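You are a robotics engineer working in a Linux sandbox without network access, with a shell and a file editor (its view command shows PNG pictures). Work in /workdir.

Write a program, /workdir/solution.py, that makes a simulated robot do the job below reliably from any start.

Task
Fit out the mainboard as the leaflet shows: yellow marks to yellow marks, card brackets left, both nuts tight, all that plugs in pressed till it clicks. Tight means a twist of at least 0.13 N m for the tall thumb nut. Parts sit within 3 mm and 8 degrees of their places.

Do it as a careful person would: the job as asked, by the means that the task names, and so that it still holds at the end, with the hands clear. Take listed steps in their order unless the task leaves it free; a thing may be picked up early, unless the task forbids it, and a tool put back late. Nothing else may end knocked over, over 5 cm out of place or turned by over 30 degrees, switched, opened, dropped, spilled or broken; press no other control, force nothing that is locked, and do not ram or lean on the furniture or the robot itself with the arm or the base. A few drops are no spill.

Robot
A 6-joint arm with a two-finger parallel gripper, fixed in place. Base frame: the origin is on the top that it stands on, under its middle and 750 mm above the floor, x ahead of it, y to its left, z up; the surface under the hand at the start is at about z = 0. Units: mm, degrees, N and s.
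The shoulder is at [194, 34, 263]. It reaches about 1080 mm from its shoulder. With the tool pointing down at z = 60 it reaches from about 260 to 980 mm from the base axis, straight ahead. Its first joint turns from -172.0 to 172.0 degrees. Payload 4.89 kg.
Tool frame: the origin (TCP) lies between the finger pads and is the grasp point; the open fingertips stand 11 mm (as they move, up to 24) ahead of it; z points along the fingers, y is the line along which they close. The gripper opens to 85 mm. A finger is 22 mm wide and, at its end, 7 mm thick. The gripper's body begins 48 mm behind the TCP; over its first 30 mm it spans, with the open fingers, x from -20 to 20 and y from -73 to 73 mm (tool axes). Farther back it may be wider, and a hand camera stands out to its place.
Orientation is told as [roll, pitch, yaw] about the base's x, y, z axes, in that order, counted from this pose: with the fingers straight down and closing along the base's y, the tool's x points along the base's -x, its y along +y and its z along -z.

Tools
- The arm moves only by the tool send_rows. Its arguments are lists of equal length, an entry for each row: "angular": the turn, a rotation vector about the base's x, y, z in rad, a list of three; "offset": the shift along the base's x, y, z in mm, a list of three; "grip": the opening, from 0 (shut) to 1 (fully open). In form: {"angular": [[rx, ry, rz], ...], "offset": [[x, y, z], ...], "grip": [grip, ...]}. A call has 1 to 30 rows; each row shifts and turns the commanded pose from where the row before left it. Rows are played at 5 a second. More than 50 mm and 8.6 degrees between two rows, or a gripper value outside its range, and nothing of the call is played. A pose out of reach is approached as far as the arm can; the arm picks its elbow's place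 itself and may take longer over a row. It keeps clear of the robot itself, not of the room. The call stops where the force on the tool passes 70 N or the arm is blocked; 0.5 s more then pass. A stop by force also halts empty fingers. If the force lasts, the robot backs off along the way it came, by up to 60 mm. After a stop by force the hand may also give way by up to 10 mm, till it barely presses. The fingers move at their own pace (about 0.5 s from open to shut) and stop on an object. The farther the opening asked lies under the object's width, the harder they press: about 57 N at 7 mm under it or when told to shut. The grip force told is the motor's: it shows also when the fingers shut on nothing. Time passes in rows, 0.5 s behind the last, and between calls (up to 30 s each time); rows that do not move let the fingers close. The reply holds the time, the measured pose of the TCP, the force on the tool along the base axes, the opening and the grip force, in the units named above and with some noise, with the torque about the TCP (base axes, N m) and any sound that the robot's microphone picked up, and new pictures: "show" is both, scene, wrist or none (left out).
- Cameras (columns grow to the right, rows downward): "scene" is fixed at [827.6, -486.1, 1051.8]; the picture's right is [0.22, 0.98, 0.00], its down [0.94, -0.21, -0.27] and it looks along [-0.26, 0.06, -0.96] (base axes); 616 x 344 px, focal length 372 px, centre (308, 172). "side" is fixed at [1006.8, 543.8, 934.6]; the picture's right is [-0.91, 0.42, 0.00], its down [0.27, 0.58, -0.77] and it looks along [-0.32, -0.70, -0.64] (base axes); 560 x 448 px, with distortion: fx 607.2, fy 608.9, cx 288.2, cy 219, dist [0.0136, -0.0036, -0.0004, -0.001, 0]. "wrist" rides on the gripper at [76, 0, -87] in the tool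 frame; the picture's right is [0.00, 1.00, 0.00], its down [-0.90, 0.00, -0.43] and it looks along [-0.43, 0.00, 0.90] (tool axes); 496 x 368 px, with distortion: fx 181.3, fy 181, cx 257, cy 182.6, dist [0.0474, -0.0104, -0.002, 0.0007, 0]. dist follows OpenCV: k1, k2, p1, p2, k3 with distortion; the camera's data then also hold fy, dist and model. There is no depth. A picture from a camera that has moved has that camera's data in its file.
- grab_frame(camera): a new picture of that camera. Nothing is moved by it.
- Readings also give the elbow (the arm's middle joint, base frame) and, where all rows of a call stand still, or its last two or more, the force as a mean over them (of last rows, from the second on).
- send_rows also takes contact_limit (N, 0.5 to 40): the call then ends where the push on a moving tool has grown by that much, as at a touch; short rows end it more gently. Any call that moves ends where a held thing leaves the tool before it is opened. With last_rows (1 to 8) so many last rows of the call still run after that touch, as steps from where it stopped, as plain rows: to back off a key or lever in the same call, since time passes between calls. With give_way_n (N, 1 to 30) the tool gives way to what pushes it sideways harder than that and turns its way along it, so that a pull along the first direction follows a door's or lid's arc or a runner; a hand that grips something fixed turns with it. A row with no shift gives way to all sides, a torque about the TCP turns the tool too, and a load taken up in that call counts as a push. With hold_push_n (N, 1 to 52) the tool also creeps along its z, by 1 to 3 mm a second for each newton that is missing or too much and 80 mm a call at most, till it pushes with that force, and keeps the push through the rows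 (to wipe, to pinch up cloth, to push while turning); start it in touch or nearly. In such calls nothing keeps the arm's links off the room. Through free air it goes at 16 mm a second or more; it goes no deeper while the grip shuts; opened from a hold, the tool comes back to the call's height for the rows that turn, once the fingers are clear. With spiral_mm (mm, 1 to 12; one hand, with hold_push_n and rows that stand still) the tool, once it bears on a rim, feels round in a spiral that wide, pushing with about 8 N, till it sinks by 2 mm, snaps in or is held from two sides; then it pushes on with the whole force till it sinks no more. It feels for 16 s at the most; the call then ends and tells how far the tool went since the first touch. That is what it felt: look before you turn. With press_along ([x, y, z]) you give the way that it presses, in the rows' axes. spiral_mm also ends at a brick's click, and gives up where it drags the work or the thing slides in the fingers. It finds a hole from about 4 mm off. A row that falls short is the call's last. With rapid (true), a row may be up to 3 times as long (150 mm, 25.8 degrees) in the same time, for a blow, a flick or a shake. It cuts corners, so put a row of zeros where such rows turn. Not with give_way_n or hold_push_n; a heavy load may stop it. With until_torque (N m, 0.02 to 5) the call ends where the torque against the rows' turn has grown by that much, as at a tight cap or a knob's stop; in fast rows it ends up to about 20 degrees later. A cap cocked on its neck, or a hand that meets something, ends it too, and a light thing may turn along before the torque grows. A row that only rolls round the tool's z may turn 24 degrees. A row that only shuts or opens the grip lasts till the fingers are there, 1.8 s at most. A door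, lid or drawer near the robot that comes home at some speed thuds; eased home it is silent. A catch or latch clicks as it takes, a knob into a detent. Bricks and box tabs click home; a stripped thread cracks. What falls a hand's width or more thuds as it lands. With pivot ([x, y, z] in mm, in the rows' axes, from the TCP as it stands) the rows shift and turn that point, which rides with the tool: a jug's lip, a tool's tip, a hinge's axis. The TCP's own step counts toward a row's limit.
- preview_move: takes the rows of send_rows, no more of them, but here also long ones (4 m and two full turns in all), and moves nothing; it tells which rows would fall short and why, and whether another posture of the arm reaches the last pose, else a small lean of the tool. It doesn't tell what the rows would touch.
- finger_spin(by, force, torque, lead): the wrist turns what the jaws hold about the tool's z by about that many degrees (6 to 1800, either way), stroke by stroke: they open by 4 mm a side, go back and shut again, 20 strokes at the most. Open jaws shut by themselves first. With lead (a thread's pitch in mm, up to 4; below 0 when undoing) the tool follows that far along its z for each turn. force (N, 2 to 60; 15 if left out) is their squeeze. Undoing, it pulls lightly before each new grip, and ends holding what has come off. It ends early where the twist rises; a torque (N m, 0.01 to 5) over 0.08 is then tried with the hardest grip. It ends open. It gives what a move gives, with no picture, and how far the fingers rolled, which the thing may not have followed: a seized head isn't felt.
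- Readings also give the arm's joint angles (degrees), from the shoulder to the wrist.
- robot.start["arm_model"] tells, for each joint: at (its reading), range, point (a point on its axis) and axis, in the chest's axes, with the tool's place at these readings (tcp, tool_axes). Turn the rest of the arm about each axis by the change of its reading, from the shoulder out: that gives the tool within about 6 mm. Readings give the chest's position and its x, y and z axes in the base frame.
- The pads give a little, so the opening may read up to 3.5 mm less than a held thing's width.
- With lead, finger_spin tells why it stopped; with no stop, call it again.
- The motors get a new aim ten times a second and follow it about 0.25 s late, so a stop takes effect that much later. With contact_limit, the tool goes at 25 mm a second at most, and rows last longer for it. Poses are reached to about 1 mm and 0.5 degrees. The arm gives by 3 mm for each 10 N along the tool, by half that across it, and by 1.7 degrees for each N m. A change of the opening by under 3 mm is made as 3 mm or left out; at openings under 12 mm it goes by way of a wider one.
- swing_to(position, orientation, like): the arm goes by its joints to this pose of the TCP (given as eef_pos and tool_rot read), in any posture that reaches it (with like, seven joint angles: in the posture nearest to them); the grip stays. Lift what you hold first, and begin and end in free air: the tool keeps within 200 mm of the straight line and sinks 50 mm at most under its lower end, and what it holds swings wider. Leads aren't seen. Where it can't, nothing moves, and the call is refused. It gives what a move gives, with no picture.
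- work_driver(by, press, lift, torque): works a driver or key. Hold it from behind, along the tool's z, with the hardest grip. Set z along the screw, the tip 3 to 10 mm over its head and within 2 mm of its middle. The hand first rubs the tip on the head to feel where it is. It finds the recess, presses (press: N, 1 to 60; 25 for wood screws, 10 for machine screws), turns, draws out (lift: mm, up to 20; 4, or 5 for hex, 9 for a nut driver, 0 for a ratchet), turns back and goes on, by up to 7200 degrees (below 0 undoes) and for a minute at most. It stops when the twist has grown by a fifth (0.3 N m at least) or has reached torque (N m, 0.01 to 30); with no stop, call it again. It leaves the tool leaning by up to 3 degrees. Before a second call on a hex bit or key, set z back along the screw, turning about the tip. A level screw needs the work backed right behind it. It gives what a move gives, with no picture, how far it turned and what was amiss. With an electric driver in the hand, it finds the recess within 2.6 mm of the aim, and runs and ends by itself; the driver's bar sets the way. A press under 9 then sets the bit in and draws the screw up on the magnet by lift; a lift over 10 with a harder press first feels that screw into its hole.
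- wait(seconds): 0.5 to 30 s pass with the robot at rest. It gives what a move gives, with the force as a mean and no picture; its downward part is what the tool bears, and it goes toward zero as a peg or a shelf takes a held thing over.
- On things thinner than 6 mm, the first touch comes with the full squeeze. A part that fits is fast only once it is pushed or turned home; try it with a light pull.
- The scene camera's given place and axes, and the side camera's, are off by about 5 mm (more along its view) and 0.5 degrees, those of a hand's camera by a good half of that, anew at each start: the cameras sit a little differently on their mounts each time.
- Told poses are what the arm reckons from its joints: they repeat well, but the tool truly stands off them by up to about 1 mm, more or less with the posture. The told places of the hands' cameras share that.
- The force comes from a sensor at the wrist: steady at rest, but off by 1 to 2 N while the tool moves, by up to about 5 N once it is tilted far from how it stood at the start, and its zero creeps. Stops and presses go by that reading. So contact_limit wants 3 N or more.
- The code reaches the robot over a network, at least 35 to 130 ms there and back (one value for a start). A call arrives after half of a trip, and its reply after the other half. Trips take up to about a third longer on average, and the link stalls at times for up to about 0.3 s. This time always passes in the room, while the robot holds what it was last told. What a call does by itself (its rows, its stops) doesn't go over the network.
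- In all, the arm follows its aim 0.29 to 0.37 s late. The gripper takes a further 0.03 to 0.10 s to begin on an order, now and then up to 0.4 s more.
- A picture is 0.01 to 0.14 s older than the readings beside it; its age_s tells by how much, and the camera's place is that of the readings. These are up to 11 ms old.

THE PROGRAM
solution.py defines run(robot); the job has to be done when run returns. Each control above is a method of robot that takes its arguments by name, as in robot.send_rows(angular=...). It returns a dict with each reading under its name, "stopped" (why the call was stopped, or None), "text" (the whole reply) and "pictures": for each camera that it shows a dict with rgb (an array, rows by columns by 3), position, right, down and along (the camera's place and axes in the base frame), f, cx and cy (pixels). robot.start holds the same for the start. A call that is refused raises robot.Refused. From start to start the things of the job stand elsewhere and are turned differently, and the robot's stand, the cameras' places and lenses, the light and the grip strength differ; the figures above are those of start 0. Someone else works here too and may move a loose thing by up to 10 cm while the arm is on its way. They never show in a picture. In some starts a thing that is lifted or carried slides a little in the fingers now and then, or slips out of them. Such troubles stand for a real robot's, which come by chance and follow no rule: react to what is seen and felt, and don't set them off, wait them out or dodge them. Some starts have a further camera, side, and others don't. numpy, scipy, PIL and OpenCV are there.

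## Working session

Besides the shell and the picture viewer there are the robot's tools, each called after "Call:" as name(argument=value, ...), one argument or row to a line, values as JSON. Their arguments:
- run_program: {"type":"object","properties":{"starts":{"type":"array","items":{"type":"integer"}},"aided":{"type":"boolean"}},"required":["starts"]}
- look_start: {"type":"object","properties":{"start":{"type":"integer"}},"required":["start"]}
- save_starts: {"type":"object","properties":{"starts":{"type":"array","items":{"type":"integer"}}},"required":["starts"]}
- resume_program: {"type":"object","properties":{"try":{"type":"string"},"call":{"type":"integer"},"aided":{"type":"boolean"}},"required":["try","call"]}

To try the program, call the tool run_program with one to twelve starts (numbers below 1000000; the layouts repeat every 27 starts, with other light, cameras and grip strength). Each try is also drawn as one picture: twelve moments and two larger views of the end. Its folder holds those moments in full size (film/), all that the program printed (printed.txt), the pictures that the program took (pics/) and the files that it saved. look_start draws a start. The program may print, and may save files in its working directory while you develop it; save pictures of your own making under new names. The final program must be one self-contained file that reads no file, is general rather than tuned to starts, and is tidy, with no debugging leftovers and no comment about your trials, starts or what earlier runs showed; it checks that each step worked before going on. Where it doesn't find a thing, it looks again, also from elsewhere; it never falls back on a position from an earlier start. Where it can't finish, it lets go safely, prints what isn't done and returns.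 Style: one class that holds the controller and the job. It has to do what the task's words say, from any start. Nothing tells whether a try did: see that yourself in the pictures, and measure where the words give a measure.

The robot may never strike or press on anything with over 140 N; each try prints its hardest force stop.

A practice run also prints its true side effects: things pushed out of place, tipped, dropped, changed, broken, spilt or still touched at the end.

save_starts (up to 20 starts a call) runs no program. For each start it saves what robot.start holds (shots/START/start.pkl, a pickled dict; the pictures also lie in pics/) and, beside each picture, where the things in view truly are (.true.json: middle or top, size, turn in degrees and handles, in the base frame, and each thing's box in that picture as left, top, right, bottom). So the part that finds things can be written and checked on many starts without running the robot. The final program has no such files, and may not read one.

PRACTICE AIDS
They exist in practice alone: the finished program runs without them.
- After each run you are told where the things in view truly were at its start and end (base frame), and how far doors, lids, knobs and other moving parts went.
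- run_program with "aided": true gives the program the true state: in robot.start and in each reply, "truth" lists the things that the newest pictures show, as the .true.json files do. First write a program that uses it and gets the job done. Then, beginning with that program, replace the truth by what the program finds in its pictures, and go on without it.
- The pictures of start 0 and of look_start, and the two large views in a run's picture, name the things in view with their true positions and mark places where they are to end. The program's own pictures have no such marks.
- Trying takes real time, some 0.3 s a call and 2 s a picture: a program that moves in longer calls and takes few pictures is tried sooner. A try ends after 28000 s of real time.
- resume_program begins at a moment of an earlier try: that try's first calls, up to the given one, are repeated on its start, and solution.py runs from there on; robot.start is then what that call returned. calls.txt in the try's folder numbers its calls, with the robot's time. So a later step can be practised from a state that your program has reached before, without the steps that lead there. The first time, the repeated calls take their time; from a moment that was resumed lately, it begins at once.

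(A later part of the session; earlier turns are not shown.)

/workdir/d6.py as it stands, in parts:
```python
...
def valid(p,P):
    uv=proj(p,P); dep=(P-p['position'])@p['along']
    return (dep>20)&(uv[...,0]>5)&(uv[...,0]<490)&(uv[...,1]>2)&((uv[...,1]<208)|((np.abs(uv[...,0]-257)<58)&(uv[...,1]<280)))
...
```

View /workdir/v/a.png

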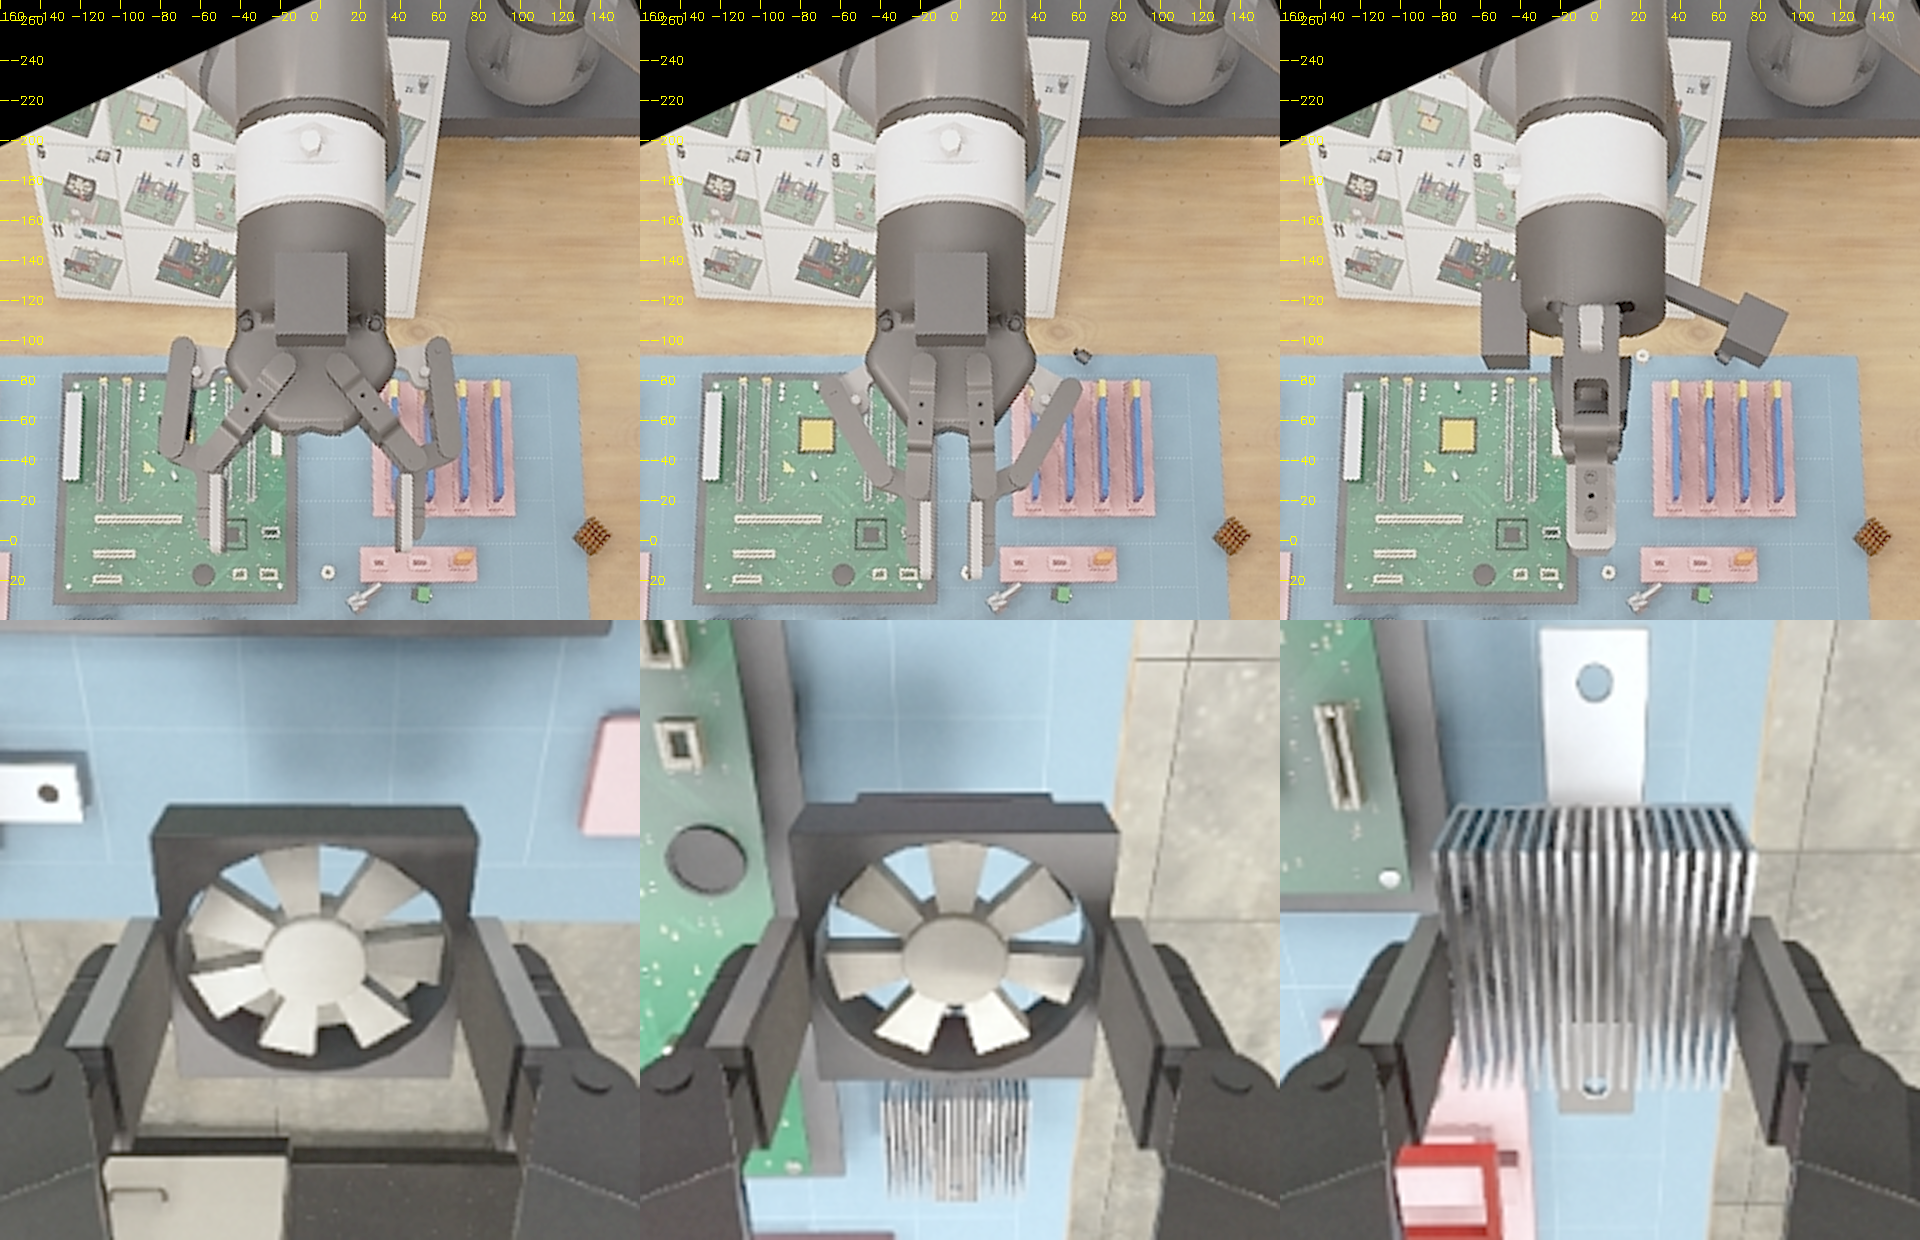

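View /workdir/v/b.png

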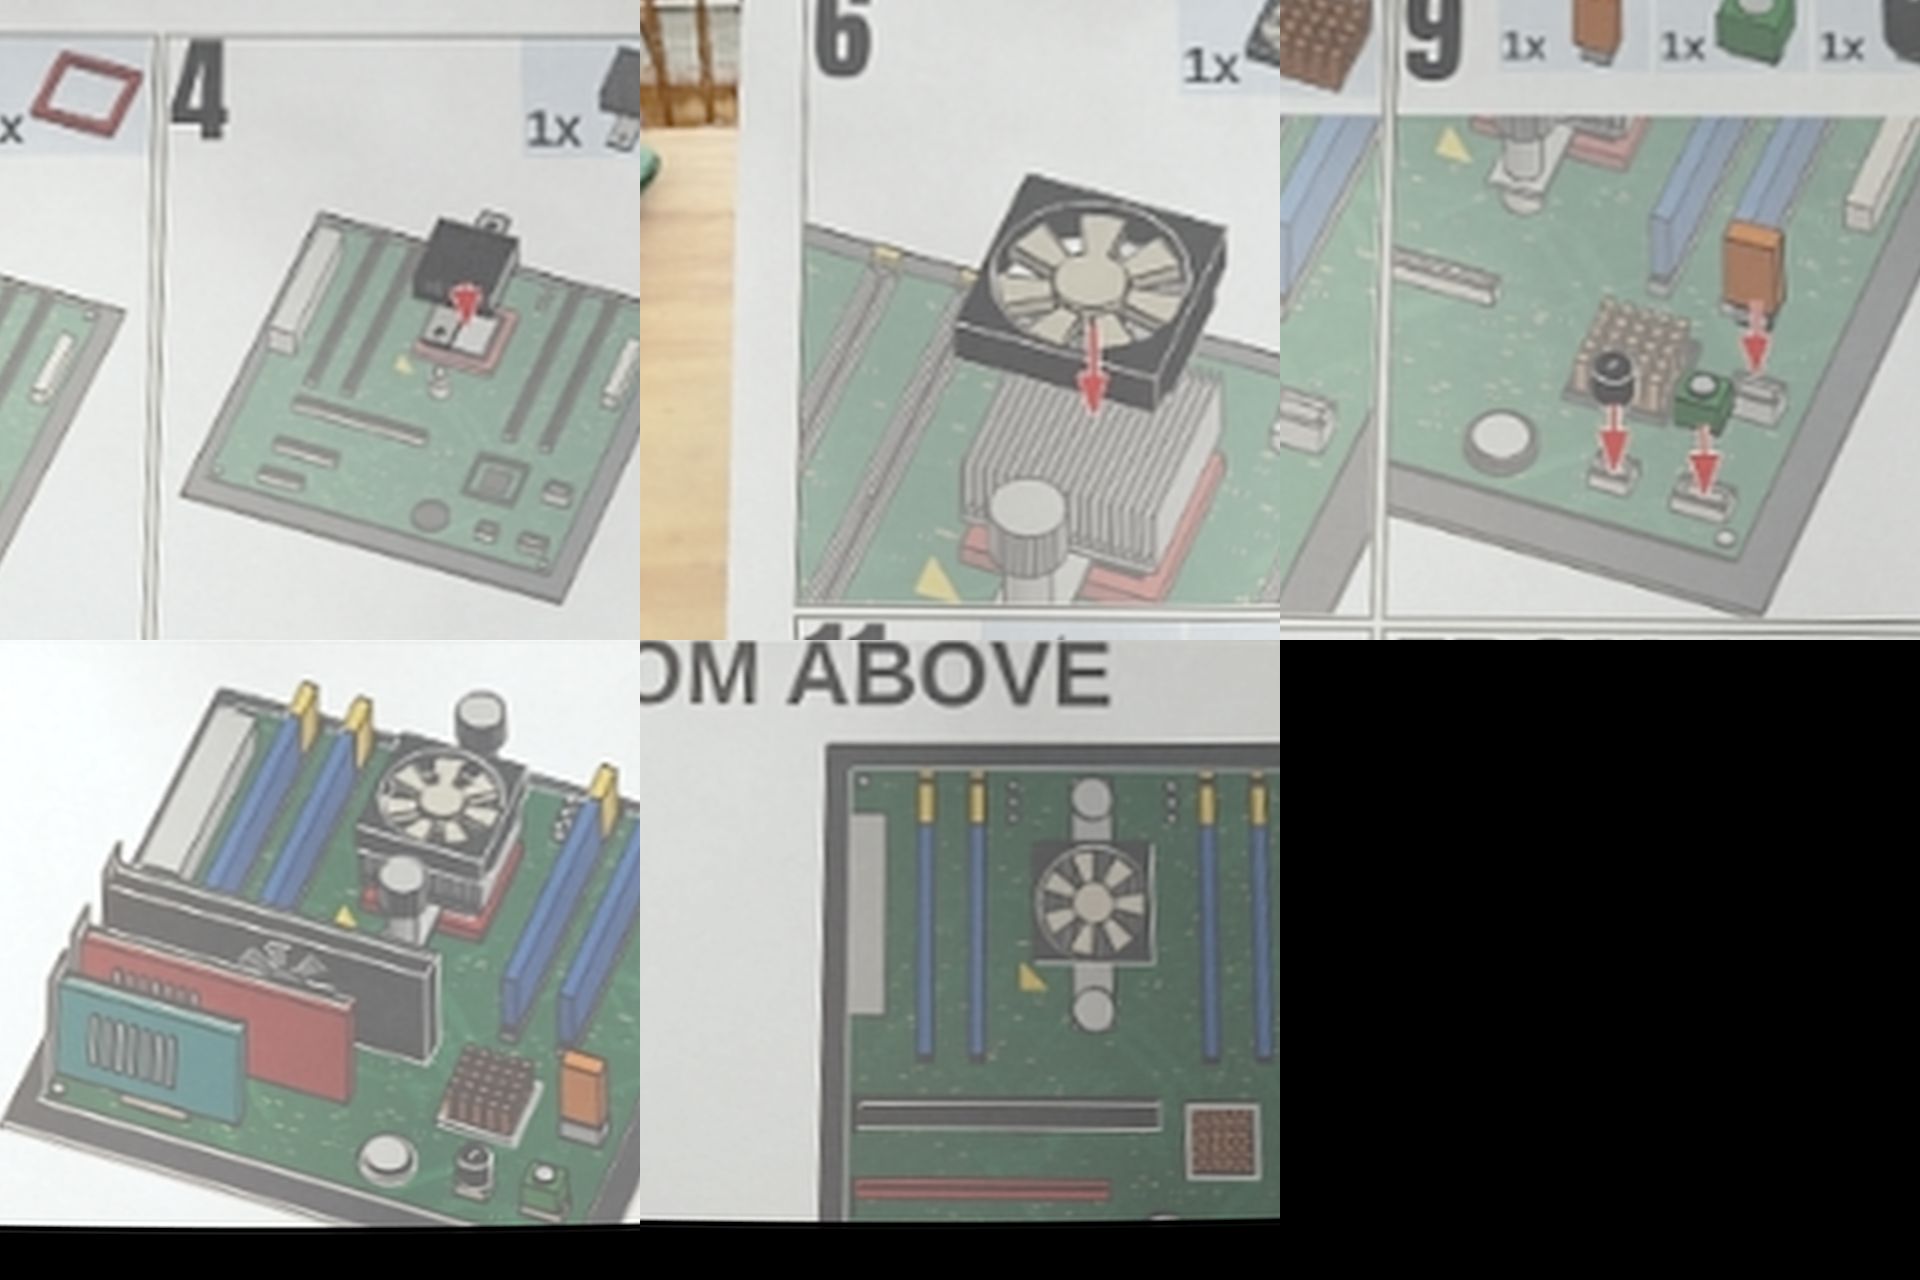

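```bash
cd /workdir
mkdir -p src; cat > src/a_geometry.py <<'E'
"""Fits out a mainboard as its leaflet shows.

Every part is a small model made of boxes and rods. The hand camera is calibrated on the board,
parts are found by fitting their edges to its pictures, and each one is looked at again in the
fingers before it is lowered into its seat by feel. Units are mm, degrees and N.
"""
from collections import namedtuple
from types import SimpleNamespace as Record

import cv2
import numpy as np
from scipy import ndimage, optimize
from scipy.spatial import cKDTree
from scipy.spatial.transform import Rotation

# ---------------------------------------------------------------- poses (4 x 4 matrices)

UP = np.array([0.0, 0.0, 1.0])


def shift(x=0.0, y=0.0, z=0.0):
    pose = np.eye(4)
    pose[:3, 3] = x, y, z
    return pose


def turn(axis, degrees):
    pose = np.eye(4)
    pose[:3, :3] = Rotation.from_euler(axis, degrees, degrees=True).as_matrix()
    return pose


def place(x, y, z, yaw=0.0):
    return shift(x, y, z) @ turn("z", yaw)


def inverse(pose):
    return np.linalg.inv(pose)


def carry(pose, points):
    return np.asarray(points, float) @ pose[:3, :3].T + pose[:3, 3]


def nudged(pose, step, about=None):
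    """The pose shifted by step[:3] and turned by step[3:] (degrees) about a point."""
    about = pose[:3, 3] if about is None else about
    rotation = Rotation.from_rotvec(step[3:6], degrees=True).as_matrix()
    moved = np.eye(4)
    moved[:3, :3] = rotation @ pose[:3, :3]
    moved[:3, 3] = rotation @ (pose[:3, 3] - about) + about + step[:3]
    return moved


def difference(start, end):
    """The step that nudges one pose into another."""
    rotation = Rotation.from_matrix(end[:3, :3] @ start[:3, :3].T)
    return np.r_[end[:3, 3] - start[:3, 3], rotation.as_rotvec(degrees=True)]


def length(vectors):
    return np.linalg.norm(vectors, axis=-1)


def unit(vectors):
    return vectors / np.maximum(length(vectors), 1e-9)[..., None]


def heading(vector):
    return float(np.degrees(np.arctan2(vector[1], vector[0])))


def wrap(degrees, period=360.0):
    return (degrees + period / 2) % period - period / 2


def lean(pose):
    """How far a pose's z axis stands off the vertical."""
    return float(np.degrees(np.arccos(np.clip(pose[2, 2], -1, 1))))


# ---------------------------------------------------------------- shapes

Solid = namedtuple("Solid", "round middle half bore tint edges")


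def box(width, depth, low, high, x=0.0, y=0.0, bore=None, tint=None, edges="all"):
    """A block, or with a bore (width, depth) a rim. edges: which of them show in pictures."""
    return Solid(False, np.array([x, y, (low + high) / 2]),
                 np.array([width, depth, high - low]) / 2,
                 None if bore is None else np.array(bore) / 2, tint, edges)


def rod(diameter, low, high, x=0.0, y=0.0, bore=None, tint=None, edges="all"):
    """An upright cylinder, or with a bore a tube."""
    bore = None if bore is None else (bore, bore)
    return box(diameter, diameter, low, high, x, y, bore, tint, edges)._replace(round=True)


def distance(solids, points):
    """Signed distance from points to the nearest of the solids."""
    nearest = np.full(points.shape[:-1], np.inf)
    for solid in solids:
        local = np.abs(points - solid.middle)
        if solid.round:
            radius = np.hypot(local[..., 0], local[..., 1])
            out = np.stack([radius - solid.half[0], local[..., 2] - solid.half[2]], -1)
        else:
            out = local - solid.half
        gap = length(np.maximum(out, 0)) + np.minimum(out.max(-1), 0)
        if solid.bore is not None:
            inside = solid.bore[0] - radius if solid.round else (solid.bore - local[..., :2]).min(-1)
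            gap = np.maximum(gap, inside)
        nearest = np.minimum(nearest, gap)
    return nearest


def crossing(is_round, half, starts, rays):
    """Where rays enter and leave a box or an upright cylinder that lies about the origin."""
    rays = np.where(np.abs(rays) < 1e-9, 1e-9, rays)
    first, second = (-half - starts) / rays, (half - starts) / rays
    enter, leave = np.minimum(first, second).max(-1), np.maximum(first, second).min(-1)
    if is_round:
        a = (rays[:, :2] ** 2).sum(-1)
        b = (rays[:, :2] * starts[:, :2]).sum(-1)
        c = (starts[:, :2] ** 2).sum(-1) - half[0] ** 2
        root = np.sqrt(np.maximum(b * b - a * c, 0))
        enter, leave = np.maximum(enter, (-b - root) / a), np.minimum(leave, (-b + root) / a)
    return enter, leave


def hidden(solids, points, eye):
    """Which points the solids hide from the eye."""
    covered = np.zeros(len(points), bool)
    rays = eye - points
    for solid in solids:
        starts = points - solid.middle
        enter, leave = crossing(solid.round, np.maximum(solid.half - 0.06, 0.01), starts, rays)
        enter, leave = np.maximum(enter, 0), np.minimum(leave, 1)
        hit = leave > enter
        if solid.bore is not None and hit.any():
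            free_from, free_to = crossing(solid.round, np.r_[solid.bore + 0.06, 1e4], starts, rays)
            hit &= (free_from > enter) | (free_to < leave)
        covered |= hit
    return covered


def stroke(start, end):
    """Points along a straight edge, as rows of point, direction and the length each stands for."""
    start, end = np.asarray(start, float), np.asarray(end, float)
    size = length(end - start)
    if size < 2.4:
        return np.zeros((0, 7))
    count = int(np.clip(size / 1.3, 2, 22))
    margin = min(0.8 / size, 0.2)
    along = margin + (1 - 2 * margin) * (np.arange(count) + 0.5) / count
    rest = np.r_[(end - start) / size, min(size / count, 2.5)]
    return np.c_[start + np.outer(along, end - start), np.tile(rest, (count, 1))]


def outline(is_round, middle, half, z):
    if is_round:
        count = int(np.clip(half[0] * 4.8, 12, 48))
        angle = np.arange(count) * 2 * np.pi / count
        cos, sin, zero = np.cos(angle), np.sin(angle), np.zeros(count)
        share = min(2 * np.pi * half[0] / count, 2.5)
        return np.c_[middle[0] + half[0] * cos, middle[1] + half[0] * sin, zero + z,
                     -sin, cos, zero, zero + share]
    return polygon([(middle[0] + i * half[0], middle[1] + j * half[1])
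                    for i, j in ((1, 1), (-1, 1), (-1, -1), (1, -1))], z)


def polygon(corners, z):
    return np.vstack([stroke((*a, z), (*b, z)) for a, b in zip(corners, corners[1:] + corners[:1])])


def shape(solids, marks=()):
    """A model: its solids, its fixed edges, its corners and its middle."""
    edges, corners = list(marks), []
    for solid in solids:
        low, high = solid.middle[2] - solid.half[2], solid.middle[2] + solid.half[2]
        if solid.round:
            foot = outline(True, solid.middle, solid.half, 0)[:, :2]
        else:
            foot = solid.middle[:2] + solid.half[:2] * np.array([(1, 1), (-1, 1), (-1, -1), (1, -1)])
        corners += [(*point, z) for point in foot for z in (low, high)]
        for z in {"all": (high, low), "top": (high,), "none": ()}[solid.edges]:
            edges += [outline(solid.round, solid.middle, half, z)
                      for half in (solid.half, solid.bore) if half is not None]
        if solid.edges == "all" and not solid.round:
            edges += [stroke((*point, low), (*point, high)) for point in foot]
    corners = np.array(corners)
    middle = (corners.min(0) + corners.max(0)) / 2
    return Record(solids=solids, edges=np.vstack(edges + [np.zeros((0, 7))]), corners=corners,
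                  middle=middle, radius=length(corners - middle).max())


def edges_from(model, eye):
    """The model's edges, with the flanks of its rods as they show from the eye."""
    edges = [model.edges]
    for solid in model.solids:
        toward = (eye - solid.middle)[:2]
        if solid.round and solid.edges == "all" and length(toward) > solid.half[0] + 1:
            spread = np.arccos(solid.half[0] / length(toward))
            for angle in np.arctan2(toward[1], toward[0]) + np.array([spread, -spread]):
                foot = solid.middle + solid.half[0] * np.array([np.cos(angle), np.sin(angle), 0])
                edges.append(stroke(foot - solid.half * UP, foot + solid.half * UP))
    return np.vstack(edges)


# ---------------------------------------------------------------- pictures


def project(view, points):
    """Pixel (column, row) of each point; far outside the picture if it can't be seen."""
    local = (np.asarray(points, float) - view.pose[:3, 3]) @ view.pose[:3, :3]
    depth = np.maximum(local[..., 2], 1e-3)
    x, y = np.clip(local[..., 0] / depth, -2, 2), np.clip(local[..., 1] / depth, -2, 2)
    k1, k2, p1, p2, k3 = view.distortion
    r2 = x * x + y * y
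    gain = 1 + r2 * (k1 + r2 * (k2 + r2 * k3))
    flat = np.stack([x * gain + 2 * p1 * x * y + p2 * (r2 + 2 * x * x),
                     y * gain + p1 * (r2 + 2 * y * y) + 2 * p2 * x * y], -1)
    return np.where((r2 < 4)[..., None], flat * view.focal + view.centre, -1e4)


def sight(view, pixels):
    """The direction in which each pixel looks."""
    matrix = np.diag([*view.focal, 1.0])
    matrix[:2, 2] = view.centre
    flat = cv2.undistortPoints(np.asarray(pixels, float).reshape(-1, 1, 2), matrix, view.distortion)
    return unit(np.c_[flat[:, 0], np.ones(len(flat))] @ view.pose[:3, :3].T)


def on_level(view, pixels, z):
    rays = sight(view, pixels)
    return view.pose[:3, 3] + rays * (z - view.pose[2, 3]) / rays[:, 2:]


def sample(image, pixels, smoothly=cv2.INTER_LINEAR):
    """The image's values at any array of pixels."""
    flat = pixels.reshape(-1, 2).astype(np.float32)
    padded = np.zeros((max(1, -(-len(flat) // 1024)) * 1024, 2), np.float32)
    padded[:len(flat)] = flat
    values = cv2.remap(image, padded.reshape(-1, 1024, 2), None, smoothly,
                       borderMode=cv2.BORDER_REPLICATE)
    values = values.reshape((-1,) + image.shape[2:])[:len(flat)]
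    return values.reshape(pixels.shape[:-1] + image.shape[2:])


def framed(view, pixels, margin=3):
    rows, columns = view.image.shape[:2]
    return ((pixels > margin) & (pixels < (columns - 1 - margin, rows - 1 - margin))).all(-1)


def in_sight(view, points, others=()):
    """Which points lie in the picture with neither the hand nor other things before them."""
    seen = framed(view, project(view, points))
    for model, pose in list(view.blockers) + list(others):
        back = inverse(pose)
        seen &= ~hidden(model.solids, carry(back, points), carry(back, view.pose[:3, 3]))
    return seen


def visible_edges(view, model, pose, others=()):
    eye = carry(inverse(pose), view.pose[:3, 3])
    edges = edges_from(model, eye)
    edges = edges[~hidden(model.solids, edges[:, :3], eye)]
    return edges[in_sight(view, carry(pose, edges[:, :3]), others)]


def drawn(view, edges, pose):
    """Edge points in the room and in the picture, their normals there and their share of it."""
    points = carry(pose, edges[:, :3])
    pixels = project(view, points)
    along = (project(view, points + 0.1 * edges[:, 3:6] @ pose[:3, :3].T) - pixels) / 0.1
    normals = unit(along)[:, ::-1] * (1, -1)
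    return points, pixels, normals, np.minimum(length(along) * edges[:, 6], 3.0)


def pixel_rates(view, points):
    """How each point's pixel moves with a shift of the point: points x 2 x 3."""
    pixels = project(view, points)
    return np.stack([project(view, points + 0.1 * axis) - pixels for axis in np.eye(3)], -1) / 0.1


def steps_across(view, pixels, normals, reach):
    """The colour steps met on a short line across each edge point: their offsets and strengths."""
    offsets = np.arange(-reach - 1.5, reach + 1.6, 0.5)
    line = pixels[:, None] + offsets[:, None] * normals[:, None]
    along = (normals[:, ::-1] * (1, -1))[:, None]
    colours = sum(sample(view.image, line + k * along, cv2.INTER_CUBIC) for k in (-0.8, 0, 0.8)) / 3
    slope = length(colours[:, 2:] - colours[:, :-2])
    before, here, after = slope[:, :-2], slope[:, 1:-1], slope[:, 2:]
    peak = (here >= before) & (here > after)
    fine = 0.25 * (after - before) / np.maximum(2 * here - before - after, 1e-6)
    strongest = ndimage.maximum_filter1d(here, 11, axis=1)
    strength = here ** 2 / (here ** 2 + 7.0 ** 2 + (0.3 * strongest) ** 2)
    return offsets[2:-2] + np.where(peak, fine, 0), np.where(peak, strength, 0)


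def fit_edges(views, model, pose, doubt, reach=(4.0, 2.0), others=(), prior=None):
    """Moves a pose till the model's edges lie on the pictures' edges.

    doubt: how far the pose may be off the prior, as three shifts and three turns along the
    room's axes, or as a matrix whose columns are such steps. The score tells which part of
    the edges was found.
    """
    doubt = np.asarray(doubt, float)
    doubt = np.diag(doubt) if doubt.ndim == 1 else doubt
    centring = shift(*model.middle)
    pose = pose @ centring
    prior = pose if prior is None else prior @ centring
    for span in reach:
        rates, offsets, strengths, shares = [], [], [], []
        for view in views:
            placed = pose @ inverse(centring)
            points, pixels, normals, share = drawn(
                view, visible_edges(view, model, placed, others), placed)
            push = np.einsum("ni,nij->nj", normals, pixel_rates(view, points))
            rates.append(np.c_[push, np.radians(np.cross(points - pose[:3, 3], push))])
            offset, strength = steps_across(view, pixels, normals, span + 1)
            offsets.append(offset), strengths.append(strength), shares.append(share)
        rates, offsets, strengths, shares = map(np.concatenate, (rates, offsets, strengths, shares))
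        if len(shares) < 8:
            return Record(pose=pose @ inverse(centring), score=0.0, seen=0.0, spread=doubt)
        back = difference(pose, prior)
        step = back - doubt @ np.linalg.lstsq(doubt, back, rcond=1e-6)[0]
        basis = rates @ doubt
        for width in np.geomspace(span * 0.6, max(span * 0.2, 0.45), 7):
            moved = (rates @ step)[:, None]
            votes = strengths * np.exp(-0.5 * ((offsets - moved) / width) ** 2)
            total = votes.sum(1)
            aims = (votes * offsets).sum(1) / np.maximum(total, 1e-9)
            weights = shares * total / (total + 0.25) / (12 * width ** 2)
            normal = basis.T @ (basis * weights[:, None]) + np.eye(doubt.shape[1])
            step = back + doubt @ np.linalg.solve(normal, basis.T @ (weights * (aims - rates @ back)))
        pose = nudged(pose, step)
    misses = offsets - (rates @ step)[:, None]
    found = (strengths * np.exp(-0.5 * (misses / 0.7) ** 2)).max(1)
    return Record(pose=pose @ inverse(centring), score=float(found @ shares / shares.sum()),
                  seen=float(shares.sum()), spread=doubt @ np.linalg.cholesky(inverse(normal)))
E
cat > dev.py <<'E'
"offline helpers on top of src/"
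import glob, pickle, sys, time
for f in sorted(glob.glob('/workdir/src/[a-d]_*.py')): exec(compile(open(f).read(),f,'exec'))
def mkview(p,blockers=()):
    T=np.eye(4); R=np.array([p['right'],p['down'],p['along']]).T; u,s,v=np.linalg.svd(R); T[:3,:3]=u@v; T[:3,3]=p['position']
    return Record(pose=T,focal=np.array([p['f'],p.get('fy',p['f'])]),centre=np.array([p['cx'],p['cy']])-.5,distortion=np.array(p.get('dist',[0]*5),float),image=p['rgb'].astype(np.float32),blockers=list(blockers))
def overlay(view,items,t=None,half=None,size=480,gamma=.8,others=()):
    m,T=items[0]
    t=carry(T,m.middle) if t is None else np.array(t,float); half=half or m.radius*1.15+3
    uv=project(view,t); d=(t-view.pose[:3,3])@view.pose[:3,2]; s=size/(2*half*view.focal[0]/d)
    M=np.array([[s,0,size/2-s*uv[0]],[0,s,size/2-s*uv[1]]])
    im=cv2.warpAffine(view.image,M,(size,size),flags=cv2.INTER_CUBIC); im=(255*(np.clip(im,0,255)/255)**gamma).astype(np.uint8)
    for k,(m,T) in enumerate(items):
        e=visible_edges(view,m,T,others)
        for q in project(view,carry(T,e[:,:3])):
            q=(q-uv)*s+size/2
            if np.abs(q).max()<5000: cv2.circle(im,(int(q[0]*8),int(q[1]*8)),10,[(255,0,255),(255,0,0),(0,255,255)][k%3],-1,cv2.LINE_AA,3)
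    return im
def grid(ims,n,name):
    ims=list(ims)
    while len(ims)%n: ims.append(ims[0]*0)
    cv2.imwrite(name,np.vstack([np.hstack(ims[i:i+n]) for i in range(0,len(ims),n)])[...,::-1])
def label(im,t,y=16):
    im=np.ascontiguousarray(im); cv2.putText(im,str(t),(4,y),0,.5,(0,0,0),3); cv2.putText(im,str(t),(4,y),0,.5,(255,255,0),1); return im
def desc(T): 
    return f"{np.round(T[:3,3],2)} yaw {heading(T[:3,0]):.1f} lean {lean(T):.1f}"
E
cat > pfit.py <<'E'
"fit model parameters and pose over many views"
from dev import *
def pfit(views,make,par,posef,reach=(3,2,1.5,1.5,1.5),sig=None,others=()):
    "par: dict name->value; make(par)->model; posef(par)->pose"
    names=list(par); x0=np.array([par[n] for n in names],float); x=x0.copy(); sig=np.array([(sig or {}).get(n,2.) for n in names])
    P=lambda x:Record(**dict(zip(names,x)))
    for span in reach:
        J=[];O=[];S=[];W=[]
        m=make(P(x));T=posef(P(x)); pert=[(make(P(x+1e-3*e)),posef(P(x+1e-3*e))) for e in np.eye(len(x))]
        for v in views:
            eye=carry(inverse(T),v.pose[:3,3]); E=edges_from(m,eye)
            ok=~hidden(m.solids,E[:,:3],eye)&in_sight(v,carry(T,E[:,:3]),others)
            if ok.sum()<3: continue
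            pts,px,n,sh=drawn(v,E[ok],T); j=[]
            for m2,T2 in pert:
                E2=edges_from(m2,carry(inverse(T2),v.pose[:3,3]))
                j.append(((project(v,carry(T2,E2[ok,:3]))-px)*n).sum(1)/1e-3 if len(E2)==len(E) else np.zeros(len(px)))
            o,s=steps_across(v,px,n,span+1); J.append(np.array(j).T);O.append(o);S.append(s);W.append(sh)
        J,O,S,W=map(np.concatenate,(J,O,S,W)); st=np.zeros(len(x))
        for w in np.geomspace(span*.6,.45,7):
            votes=S*np.exp(-.5*((O-(J@st)[:,None])/w)**2); tot=votes.sum(1); aim=(votes*O).sum(1)/np.maximum(tot,1e-9); ww=W*tot/(tot+.25)/(12*w*w)
            H=J.T@(J*ww[:,None])+np.diag(1/sig**2); st=np.linalg.solve(H,J.T@(ww*aim)+(x0-x)/sig**2)
        x+=st
    sd=np.sqrt(np.diag(np.linalg.inv(H))); f=(S*np.exp(-.5*((O-(J@st)[:,None])/.7)**2)).max(1)
    print(f'score {f@W/W.sum():.2f} ',' '.join(f'{n}={a:.2f}'+(f'(±{s:.1f})' if s>.25 else '') for n,a,s in zip(names,x,sd)))
    return make(P(x)),posef(P(x))
def load6():
    import d6
    hand=shape([box(23,14,-40,12,y=s*49) for s in(1,-1)]+[box(40,150,-100,-28)])
    V={}
    for k,ps in d6.V.items():
        V[k]=[]
        for p in ps:
            v=mkview(p); c=np.eye(4); c[:3,:3]=np.array([[0,1,0],[-.9028,0,-.43],[-.43,0,.9028]]).T; c[:3,3]=(76.2,0,-85.8)
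            v.blockers=[(hand,v.pose@inverse(c))]; V[k].append(v)
    return V
def near(V,t,dmax=190):
    t=np.array([t],float)
    return [v for k in V for v in V[k] if k!='fingers' and length(v.pose[:3,3]-t[0])<dmax and in_sight(v,t)[0] and framed(v,project(v,t),40)[0]]
E
cat > m1.py <<'E'
from pfit import *
V=load6(); ims=[]
def go(name,t,make,par,posef,dmax=175,n=2,**k):
    vs=near(V,t,dmax); print(name,len(vs),end=' ')
    m,T=pfit(vs,make,par,posef,**k)
    vs.sort(key=lambda v:length(v.pose[:3,3]-t))
    for v in (vs[0],vs[len(vs)//2])[:n]: ims.append(label(overlay(v,[(m,T)]),name))
    return m,T
flat=lambda p:place(p.x,p.y,0,p.a)
if __name__=='__main__':
  go('cpu',[661,-729,26],lambda p:shape([box(p.w,p.w,p.z0,p.z1),box(p.w2,p.w2,p.z1,p.z2)],[polygon([(-p.t0,-p.t0),(-p.t0+p.t,-p.t0),(-p.t0,-p.t0+p.t)],p.z2)]),dict(x=661,y=-729,a=180,w=38,w2=36,z0=24,z1=25.6,z2=28.5,t0=17.5,t=13),flat)
  go('frame',[661,-670,27],lambda p:shape([box(p.w,p.d,p.z0,p.z1,bore=(p.b,p.c))]),dict(x=661,y=-670,a=90,w=56,d=56,b=44,c=44,z0=24,z1=31),flat)
  go('cell',[661,-607,25],lambda p:shape([rod(p.w,p.z0,p.z1)]),dict(x=661,y=-607,a=0,w=20,z0=24,z1=27.2),flat)
  go('sink',[731,-490,25],lambda p:shape([box(p.w,p.d,p.z0,p.z1),box(p.tw,p.tl,p.t0,p.t1)],[outline(True,(0,s*p.h),(p.r,),p.t1) for s in(1,-1)]),dict(x=731,y=-490,a=180,w=56,d=56,z0=12,z1=38,tw=20,tl=124,t0=11,t1=14,h=52,r=3.3),flat)
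  go('fan',[731,-350,25],lambda p:shape([box(p.w,p.w,p.z0,p.z1)]+[box(2,p.sl,p.s0,p.z0,x=s*p.sx) for s in(1,-1)],[outline(True,(0,0),(p.r,),p.z1),outline(True,(0,0),(p.h,),p.zh)]),dict(x=731,y=-350,a=90,w=60,z0=12,z1=27,sl=44,s0=6,sx=29.5,r=28,h=10.5,zh=26),flat)
  go('spacer',[646,-231,13],lambda p:shape([rod(p.w,p.z0,p.z1,bore=p.b)]),dict(x=646,y=-231,a=0,w=14,z0=6,z1=19,b=6),flat,dmax=200)
  go('nutup',[726,-120,40],lambda p:shape([rod(p.s,p.z0,p.z1),rod(p.w,p.z1,p.z2)]),dict(x=726,y=-120,a=0,s=11,w=20,z0=14,z1=40,z2=56),flat,reach=(8,6,4,3,2,1.5,1.5),sig=dict(x=5,y=5))
  go('boot',[636,-85,40],lambda p:shape([box(p.w,p.d,p.z0,p.z1)]),dict(x=636,y=-85,a=90,w=18,d=9,z0=25,z1=58),flat)
  grid(ims,4,'v/a.png')
E
python3 m1.py
```

```text
cpu 3 score 0.75  x=661.44 y=-728.94 a=179.83 w=35.18 w2=35.31 z0=22.72 z1=24.48 z2=27.04 t0=17.62 t=14.91(±0.3)
frame 6 score 0.76  x=661.55 y=-670.02 a=90.00 w=56.59 d=56.42 b=44.53 c=44.32 z0=23.52 z1=29.41
cell 8 score 0.76  x=661.45 y=-607.95 a=0.00(±2.0) w=19.68 z0=23.55 z1=25.88
sink 5 score 0.77  x=731.34 y=-489.97 a=179.99 w=53.56 d=56.00 z0=14.56(±0.3) z1=36.96 tw=19.63 tl=123.02 t0=13.72 t1=13.72 h=51.89 r=3.44
fan 5 score 0.74  x=731.39 y=-349.94 a=89.99 w=59.21 z0=10.73(±0.3) z1=24.96 sl=44.03(±1.3) s0=5.22(±0.3) sx=28.49 r=27.79 h=10.50(±2.0) zh=26.00(±2.0)
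spacer 11 score 0.81  x=646.29 y=-230.97 a=-0.00(±2.0) w=14.06 z0=5.07 z1=18.25 b=5.68
nutup 8 score 0.76  x=726.27 y=-120.06 a=0.00(±2.0) s=12.81 w=21.58 z0=12.89(±0.4) z1=38.29 z2=54.04
boot 8 score 0.65  x=636.33 y=-84.99 a=90.45(±0.3) w=16.40 d=8.46 z0=24.80 z1=56.33
```

View /workdir/v/a.png

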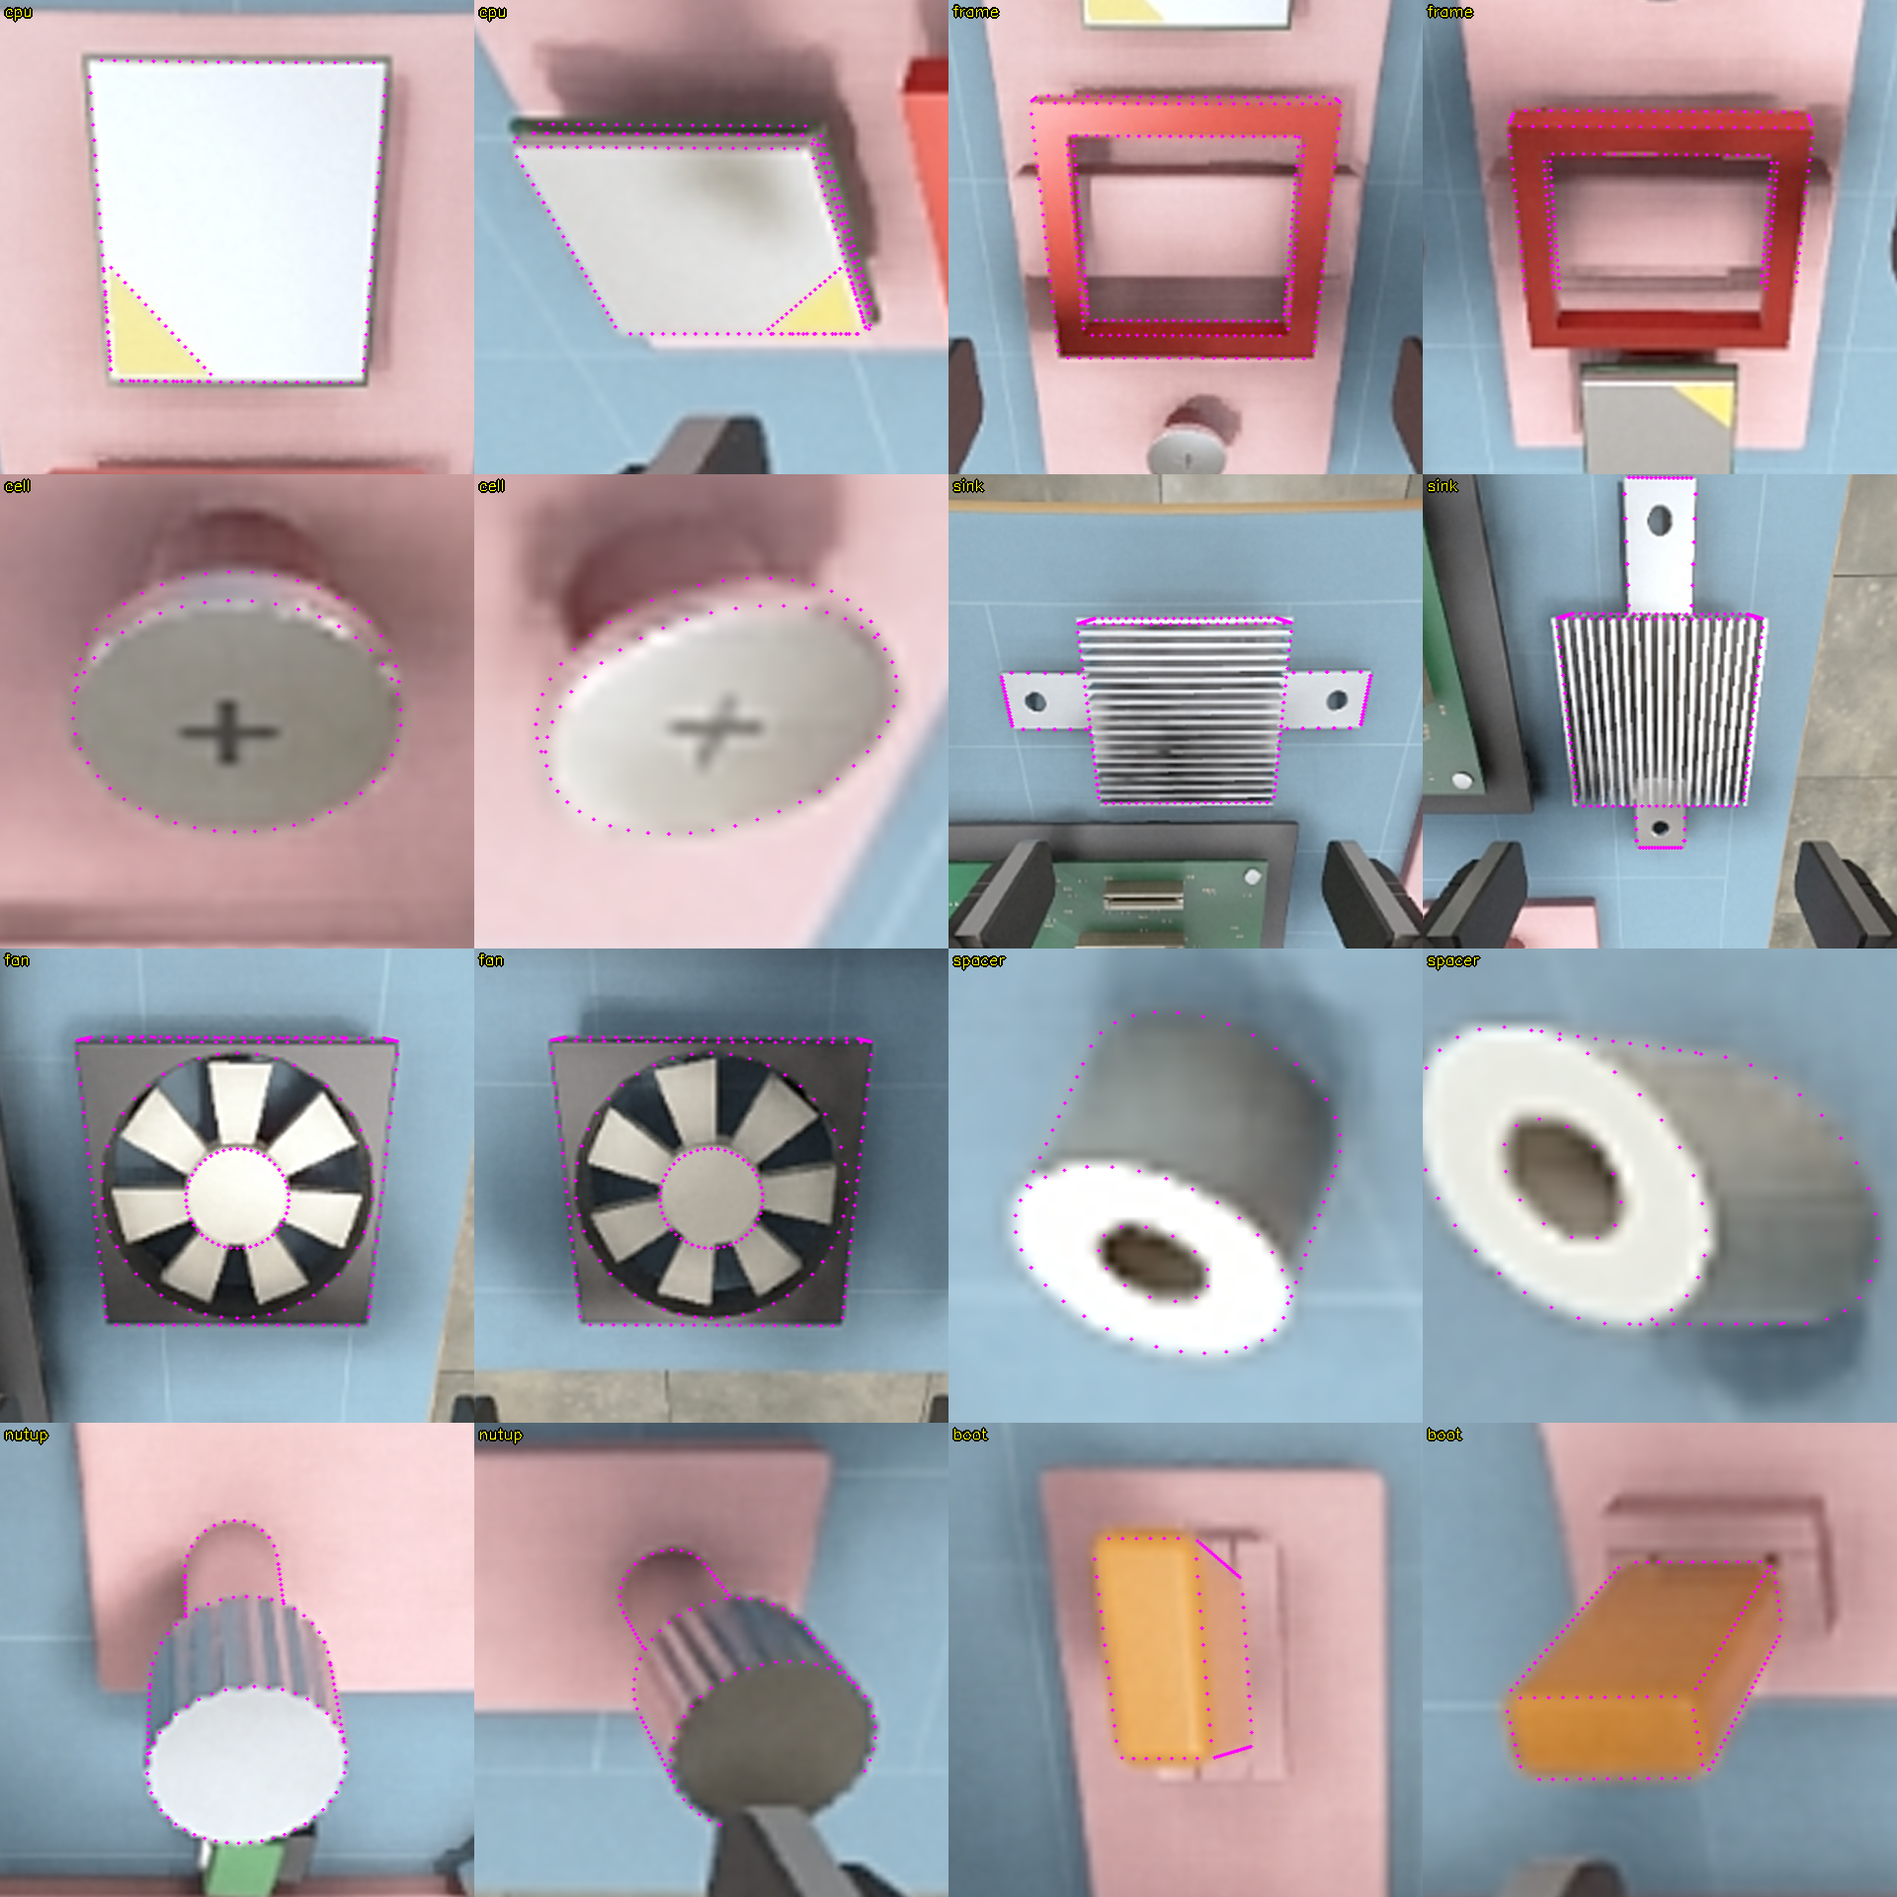

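```bash
cd /workdir; sed -i 's/^ZB=21.6/ZB=22.7/' d6.py; cat > m2.py <<'E'
from m1 import *
lying=lambda p:place(p.x,p.y,p.z,p.a)@turn('y',90+p.b)@turn('z',p.c)
go('switch',[671,-128,13],lambda p:shape([box(p.pw,p.pd,-p.h/2-p.ph,-p.h/2),box(p.w,p.d,-p.h/2,p.h/2),rod(p.bd,p.h/2,p.h/2+p.bh)]),dict(x=671.4,y=-126,z=13,a=83,b=0,c=90,w=16,d=14,h=13,pw=13,pd=5,ph=7,bd=9,bh=2),lying,dmax=200,reach=(4,3,2,1.5,1.5))
best=None
for c in (0,30,60,90,120,150):
  ims_=len(ims)
  go('beeper',[390,-98,13],lambda p:shape([box(p.pw,p.pd,-p.h/2-p.ph,-p.h/2),rod(p.w,-p.h/2,p.h/2)]),dict(x=393,y=-95,z=13.5,a=48,b=0,c=c,w=15,h=14,pw=8,pd=5,ph=7),lying,dmax=200,reach=(4,3,2,1.5,1.5),sig=dict(c=20,a=5),n=1 if c in(0,60) else 0)
go('cooler',[605,65,18],lambda p:shape([box(p.w,p.w,p.z0,p.z1)],[outline(False,(i*p.s,j*p.s),np.array([p.q,p.q])/2,p.z1) for i in range(-2,3) for j in range(-2,3)]),dict(x=605,y=64,a=45,w=30,z0=6,z1=22,s=6.5,q=4),flat,reach=(6,4,3,2,1.5,1.5),sig=dict(a=10,s=.3,q=.5))
go('ram',[501,-119,40],lambda p:shape([s for k in range(4) for s in (box(p.w,p.l-p.ye,p.z0,p.z1,x=k*p.s,y=-p.ye/2),box(p.w,p.ye,p.z0,p.z1,x=k*p.s,y=p.l/2-p.ye/2))]),dict(x=501,y=-157,a=90,w=7,l=133,z0=21,z1=50,s=38,ye=22),flat,dmax=200)
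for name,x,y,l,w0,w1,lean_ in (('gfx',446,-701,152,-11,1,1),('snd',502,-713,126,-5,3,3),('net',557,-733,87,-5,3,3)):
  go(name,[x,y,60],lambda p:shape([box(p.x1-p.x0,p.w,p.z0,p.z1,x=(p.x0+p.x1)/2),box(p.p1-p.p0,1.6,p.z1,p.z2,x=(p.p0+p.p1)/2,y=p.py),box(1,p.bw,p.b0,p.b1,x=p.bx,y=p.by)]),
    dict(x=x-(2 if w0>-6 else 0),a=90,t=0,x0=-l/2+2,x1=l/2,w=w1-w0,z0=12,z1=62,p0=-l/2+2,p1=l/2-2,z2=65,py=0 if w0>-6 else 5,bw=18,b0=12,b1=76,bx=-l/2+.5,by=-2 if w0>-6 else 0),lambda p:place(p.x,y,14,p.a)@turn('x',p.t),dmax=220,reach=(8,6,4,3,2,1.5,1.5),sig=dict(t=3,z0=4,z1=4,z2=4,b0=4,x=3))
grid(ims,5,'v/a.png')
E
python3 m2.py
```

```text
switch 11 score 0.71  x=671.14 y=-125.62 z=12.58 a=83.55(±0.4) b=0.78(±0.7) c=90.48(±0.6) w=15.55 d=13.68(±0.3) h=12.70 pw=13.11 pd=4.51(±0.4) ph=7.11 bd=9.18(±0.6) bh=0.83
beeper 8 score 0.76  x=392.78 y=-95.51 z=13.37 a=52.74(±0.6) b=0.99(±0.7) c=-7.57(±2.3) w=14.62 h=13.22 pw=7.55(±0.5) pd=5.09 ph=7.37
beeper 8 score 0.76  x=392.78 y=-95.51 z=13.36 a=52.74(±0.6) b=0.98(±0.7) c=-6.83(±2.2) w=14.62 h=13.23 pw=7.64(±0.5) pd=5.09 ph=7.36
beeper 8 score 0.77  x=392.77 y=-95.54 z=13.40 a=52.90(±0.6) b=1.11(±0.7) c=79.38(±2.7) w=14.62 h=13.27 pw=5.22(±0.3) pd=6.92(±0.5) ph=7.37
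beeper 8 score 0.77  x=392.77 y=-95.53 z=13.39 a=52.74(±0.6) b=1.06(±0.7) c=81.37(±2.5) w=14.62 h=13.25 pw=5.24 pd=7.08(±0.5) ph=7.37
beeper 8 score 0.77  x=392.78 y=-95.53 z=13.44 a=52.83(±0.6) b=1.35(±0.7) c=133.26(±3.6) w=14.61 h=13.27 pw=8.63(±0.4) pd=0.67(±0.4) ph=7.96
beeper 8 score 0.77  x=392.79 y=-95.53 z=13.44 a=52.87(±0.6) b=1.34(±0.7) c=136.05(±3.5) w=14.61 h=13.27 pw=8.78(±0.4) pd=0.72(±0.4) ph=7.96
cooler 4 score 0.51  x=605.35 y=65.34 a=48.47 w=30.75 z0=10.31(±1.1) z1=21.06 s=6.27 q=6.19
ram 8 score 0.77  x=501.32 y=-157.12 a=90.00 w=6.64 l=132.62 z0=20.94 z1=49.39 s=38.13 ye=19.77
gfx 6 score 0.68  x=445.34 a=90.10 t=0.91 x0=-74.00 x1=76.55 w=12.86 z0=7.29(±0.4) z1=61.89 p0=-74.00(±2.0) p1=74.00(±2.0) z2=64.28 py=5.84 bw=17.65 b0=10.22(±1.9) b1=75.79 bx=-74.57 by=-0.05
snd 6 score 0.75  x=496.97 a=90.06 t=2.56 x0=-61.71 x1=62.59 w=8.69 z0=7.90(±0.4) z1=63.16 p0=-61.00(±2.0) p1=61.00(±2.0) z2=63.40 py=0.47 bw=17.77 b0=8.12(±0.8) b1=75.59 bx=-62.63 by=-3.47
net 7 score 0.70  x=552.17 a=89.96 t=2.44 x0=-41.61 x1=42.72 w=8.67 z0=8.29(±0.3) z1=63.48 p0=-41.50(±2.0) p1=41.50(±2.0) z2=63.87 py=0.49 bw=17.77 b0=7.75(±0.7) b1=75.64 bx=-42.75 by=-3.64
```

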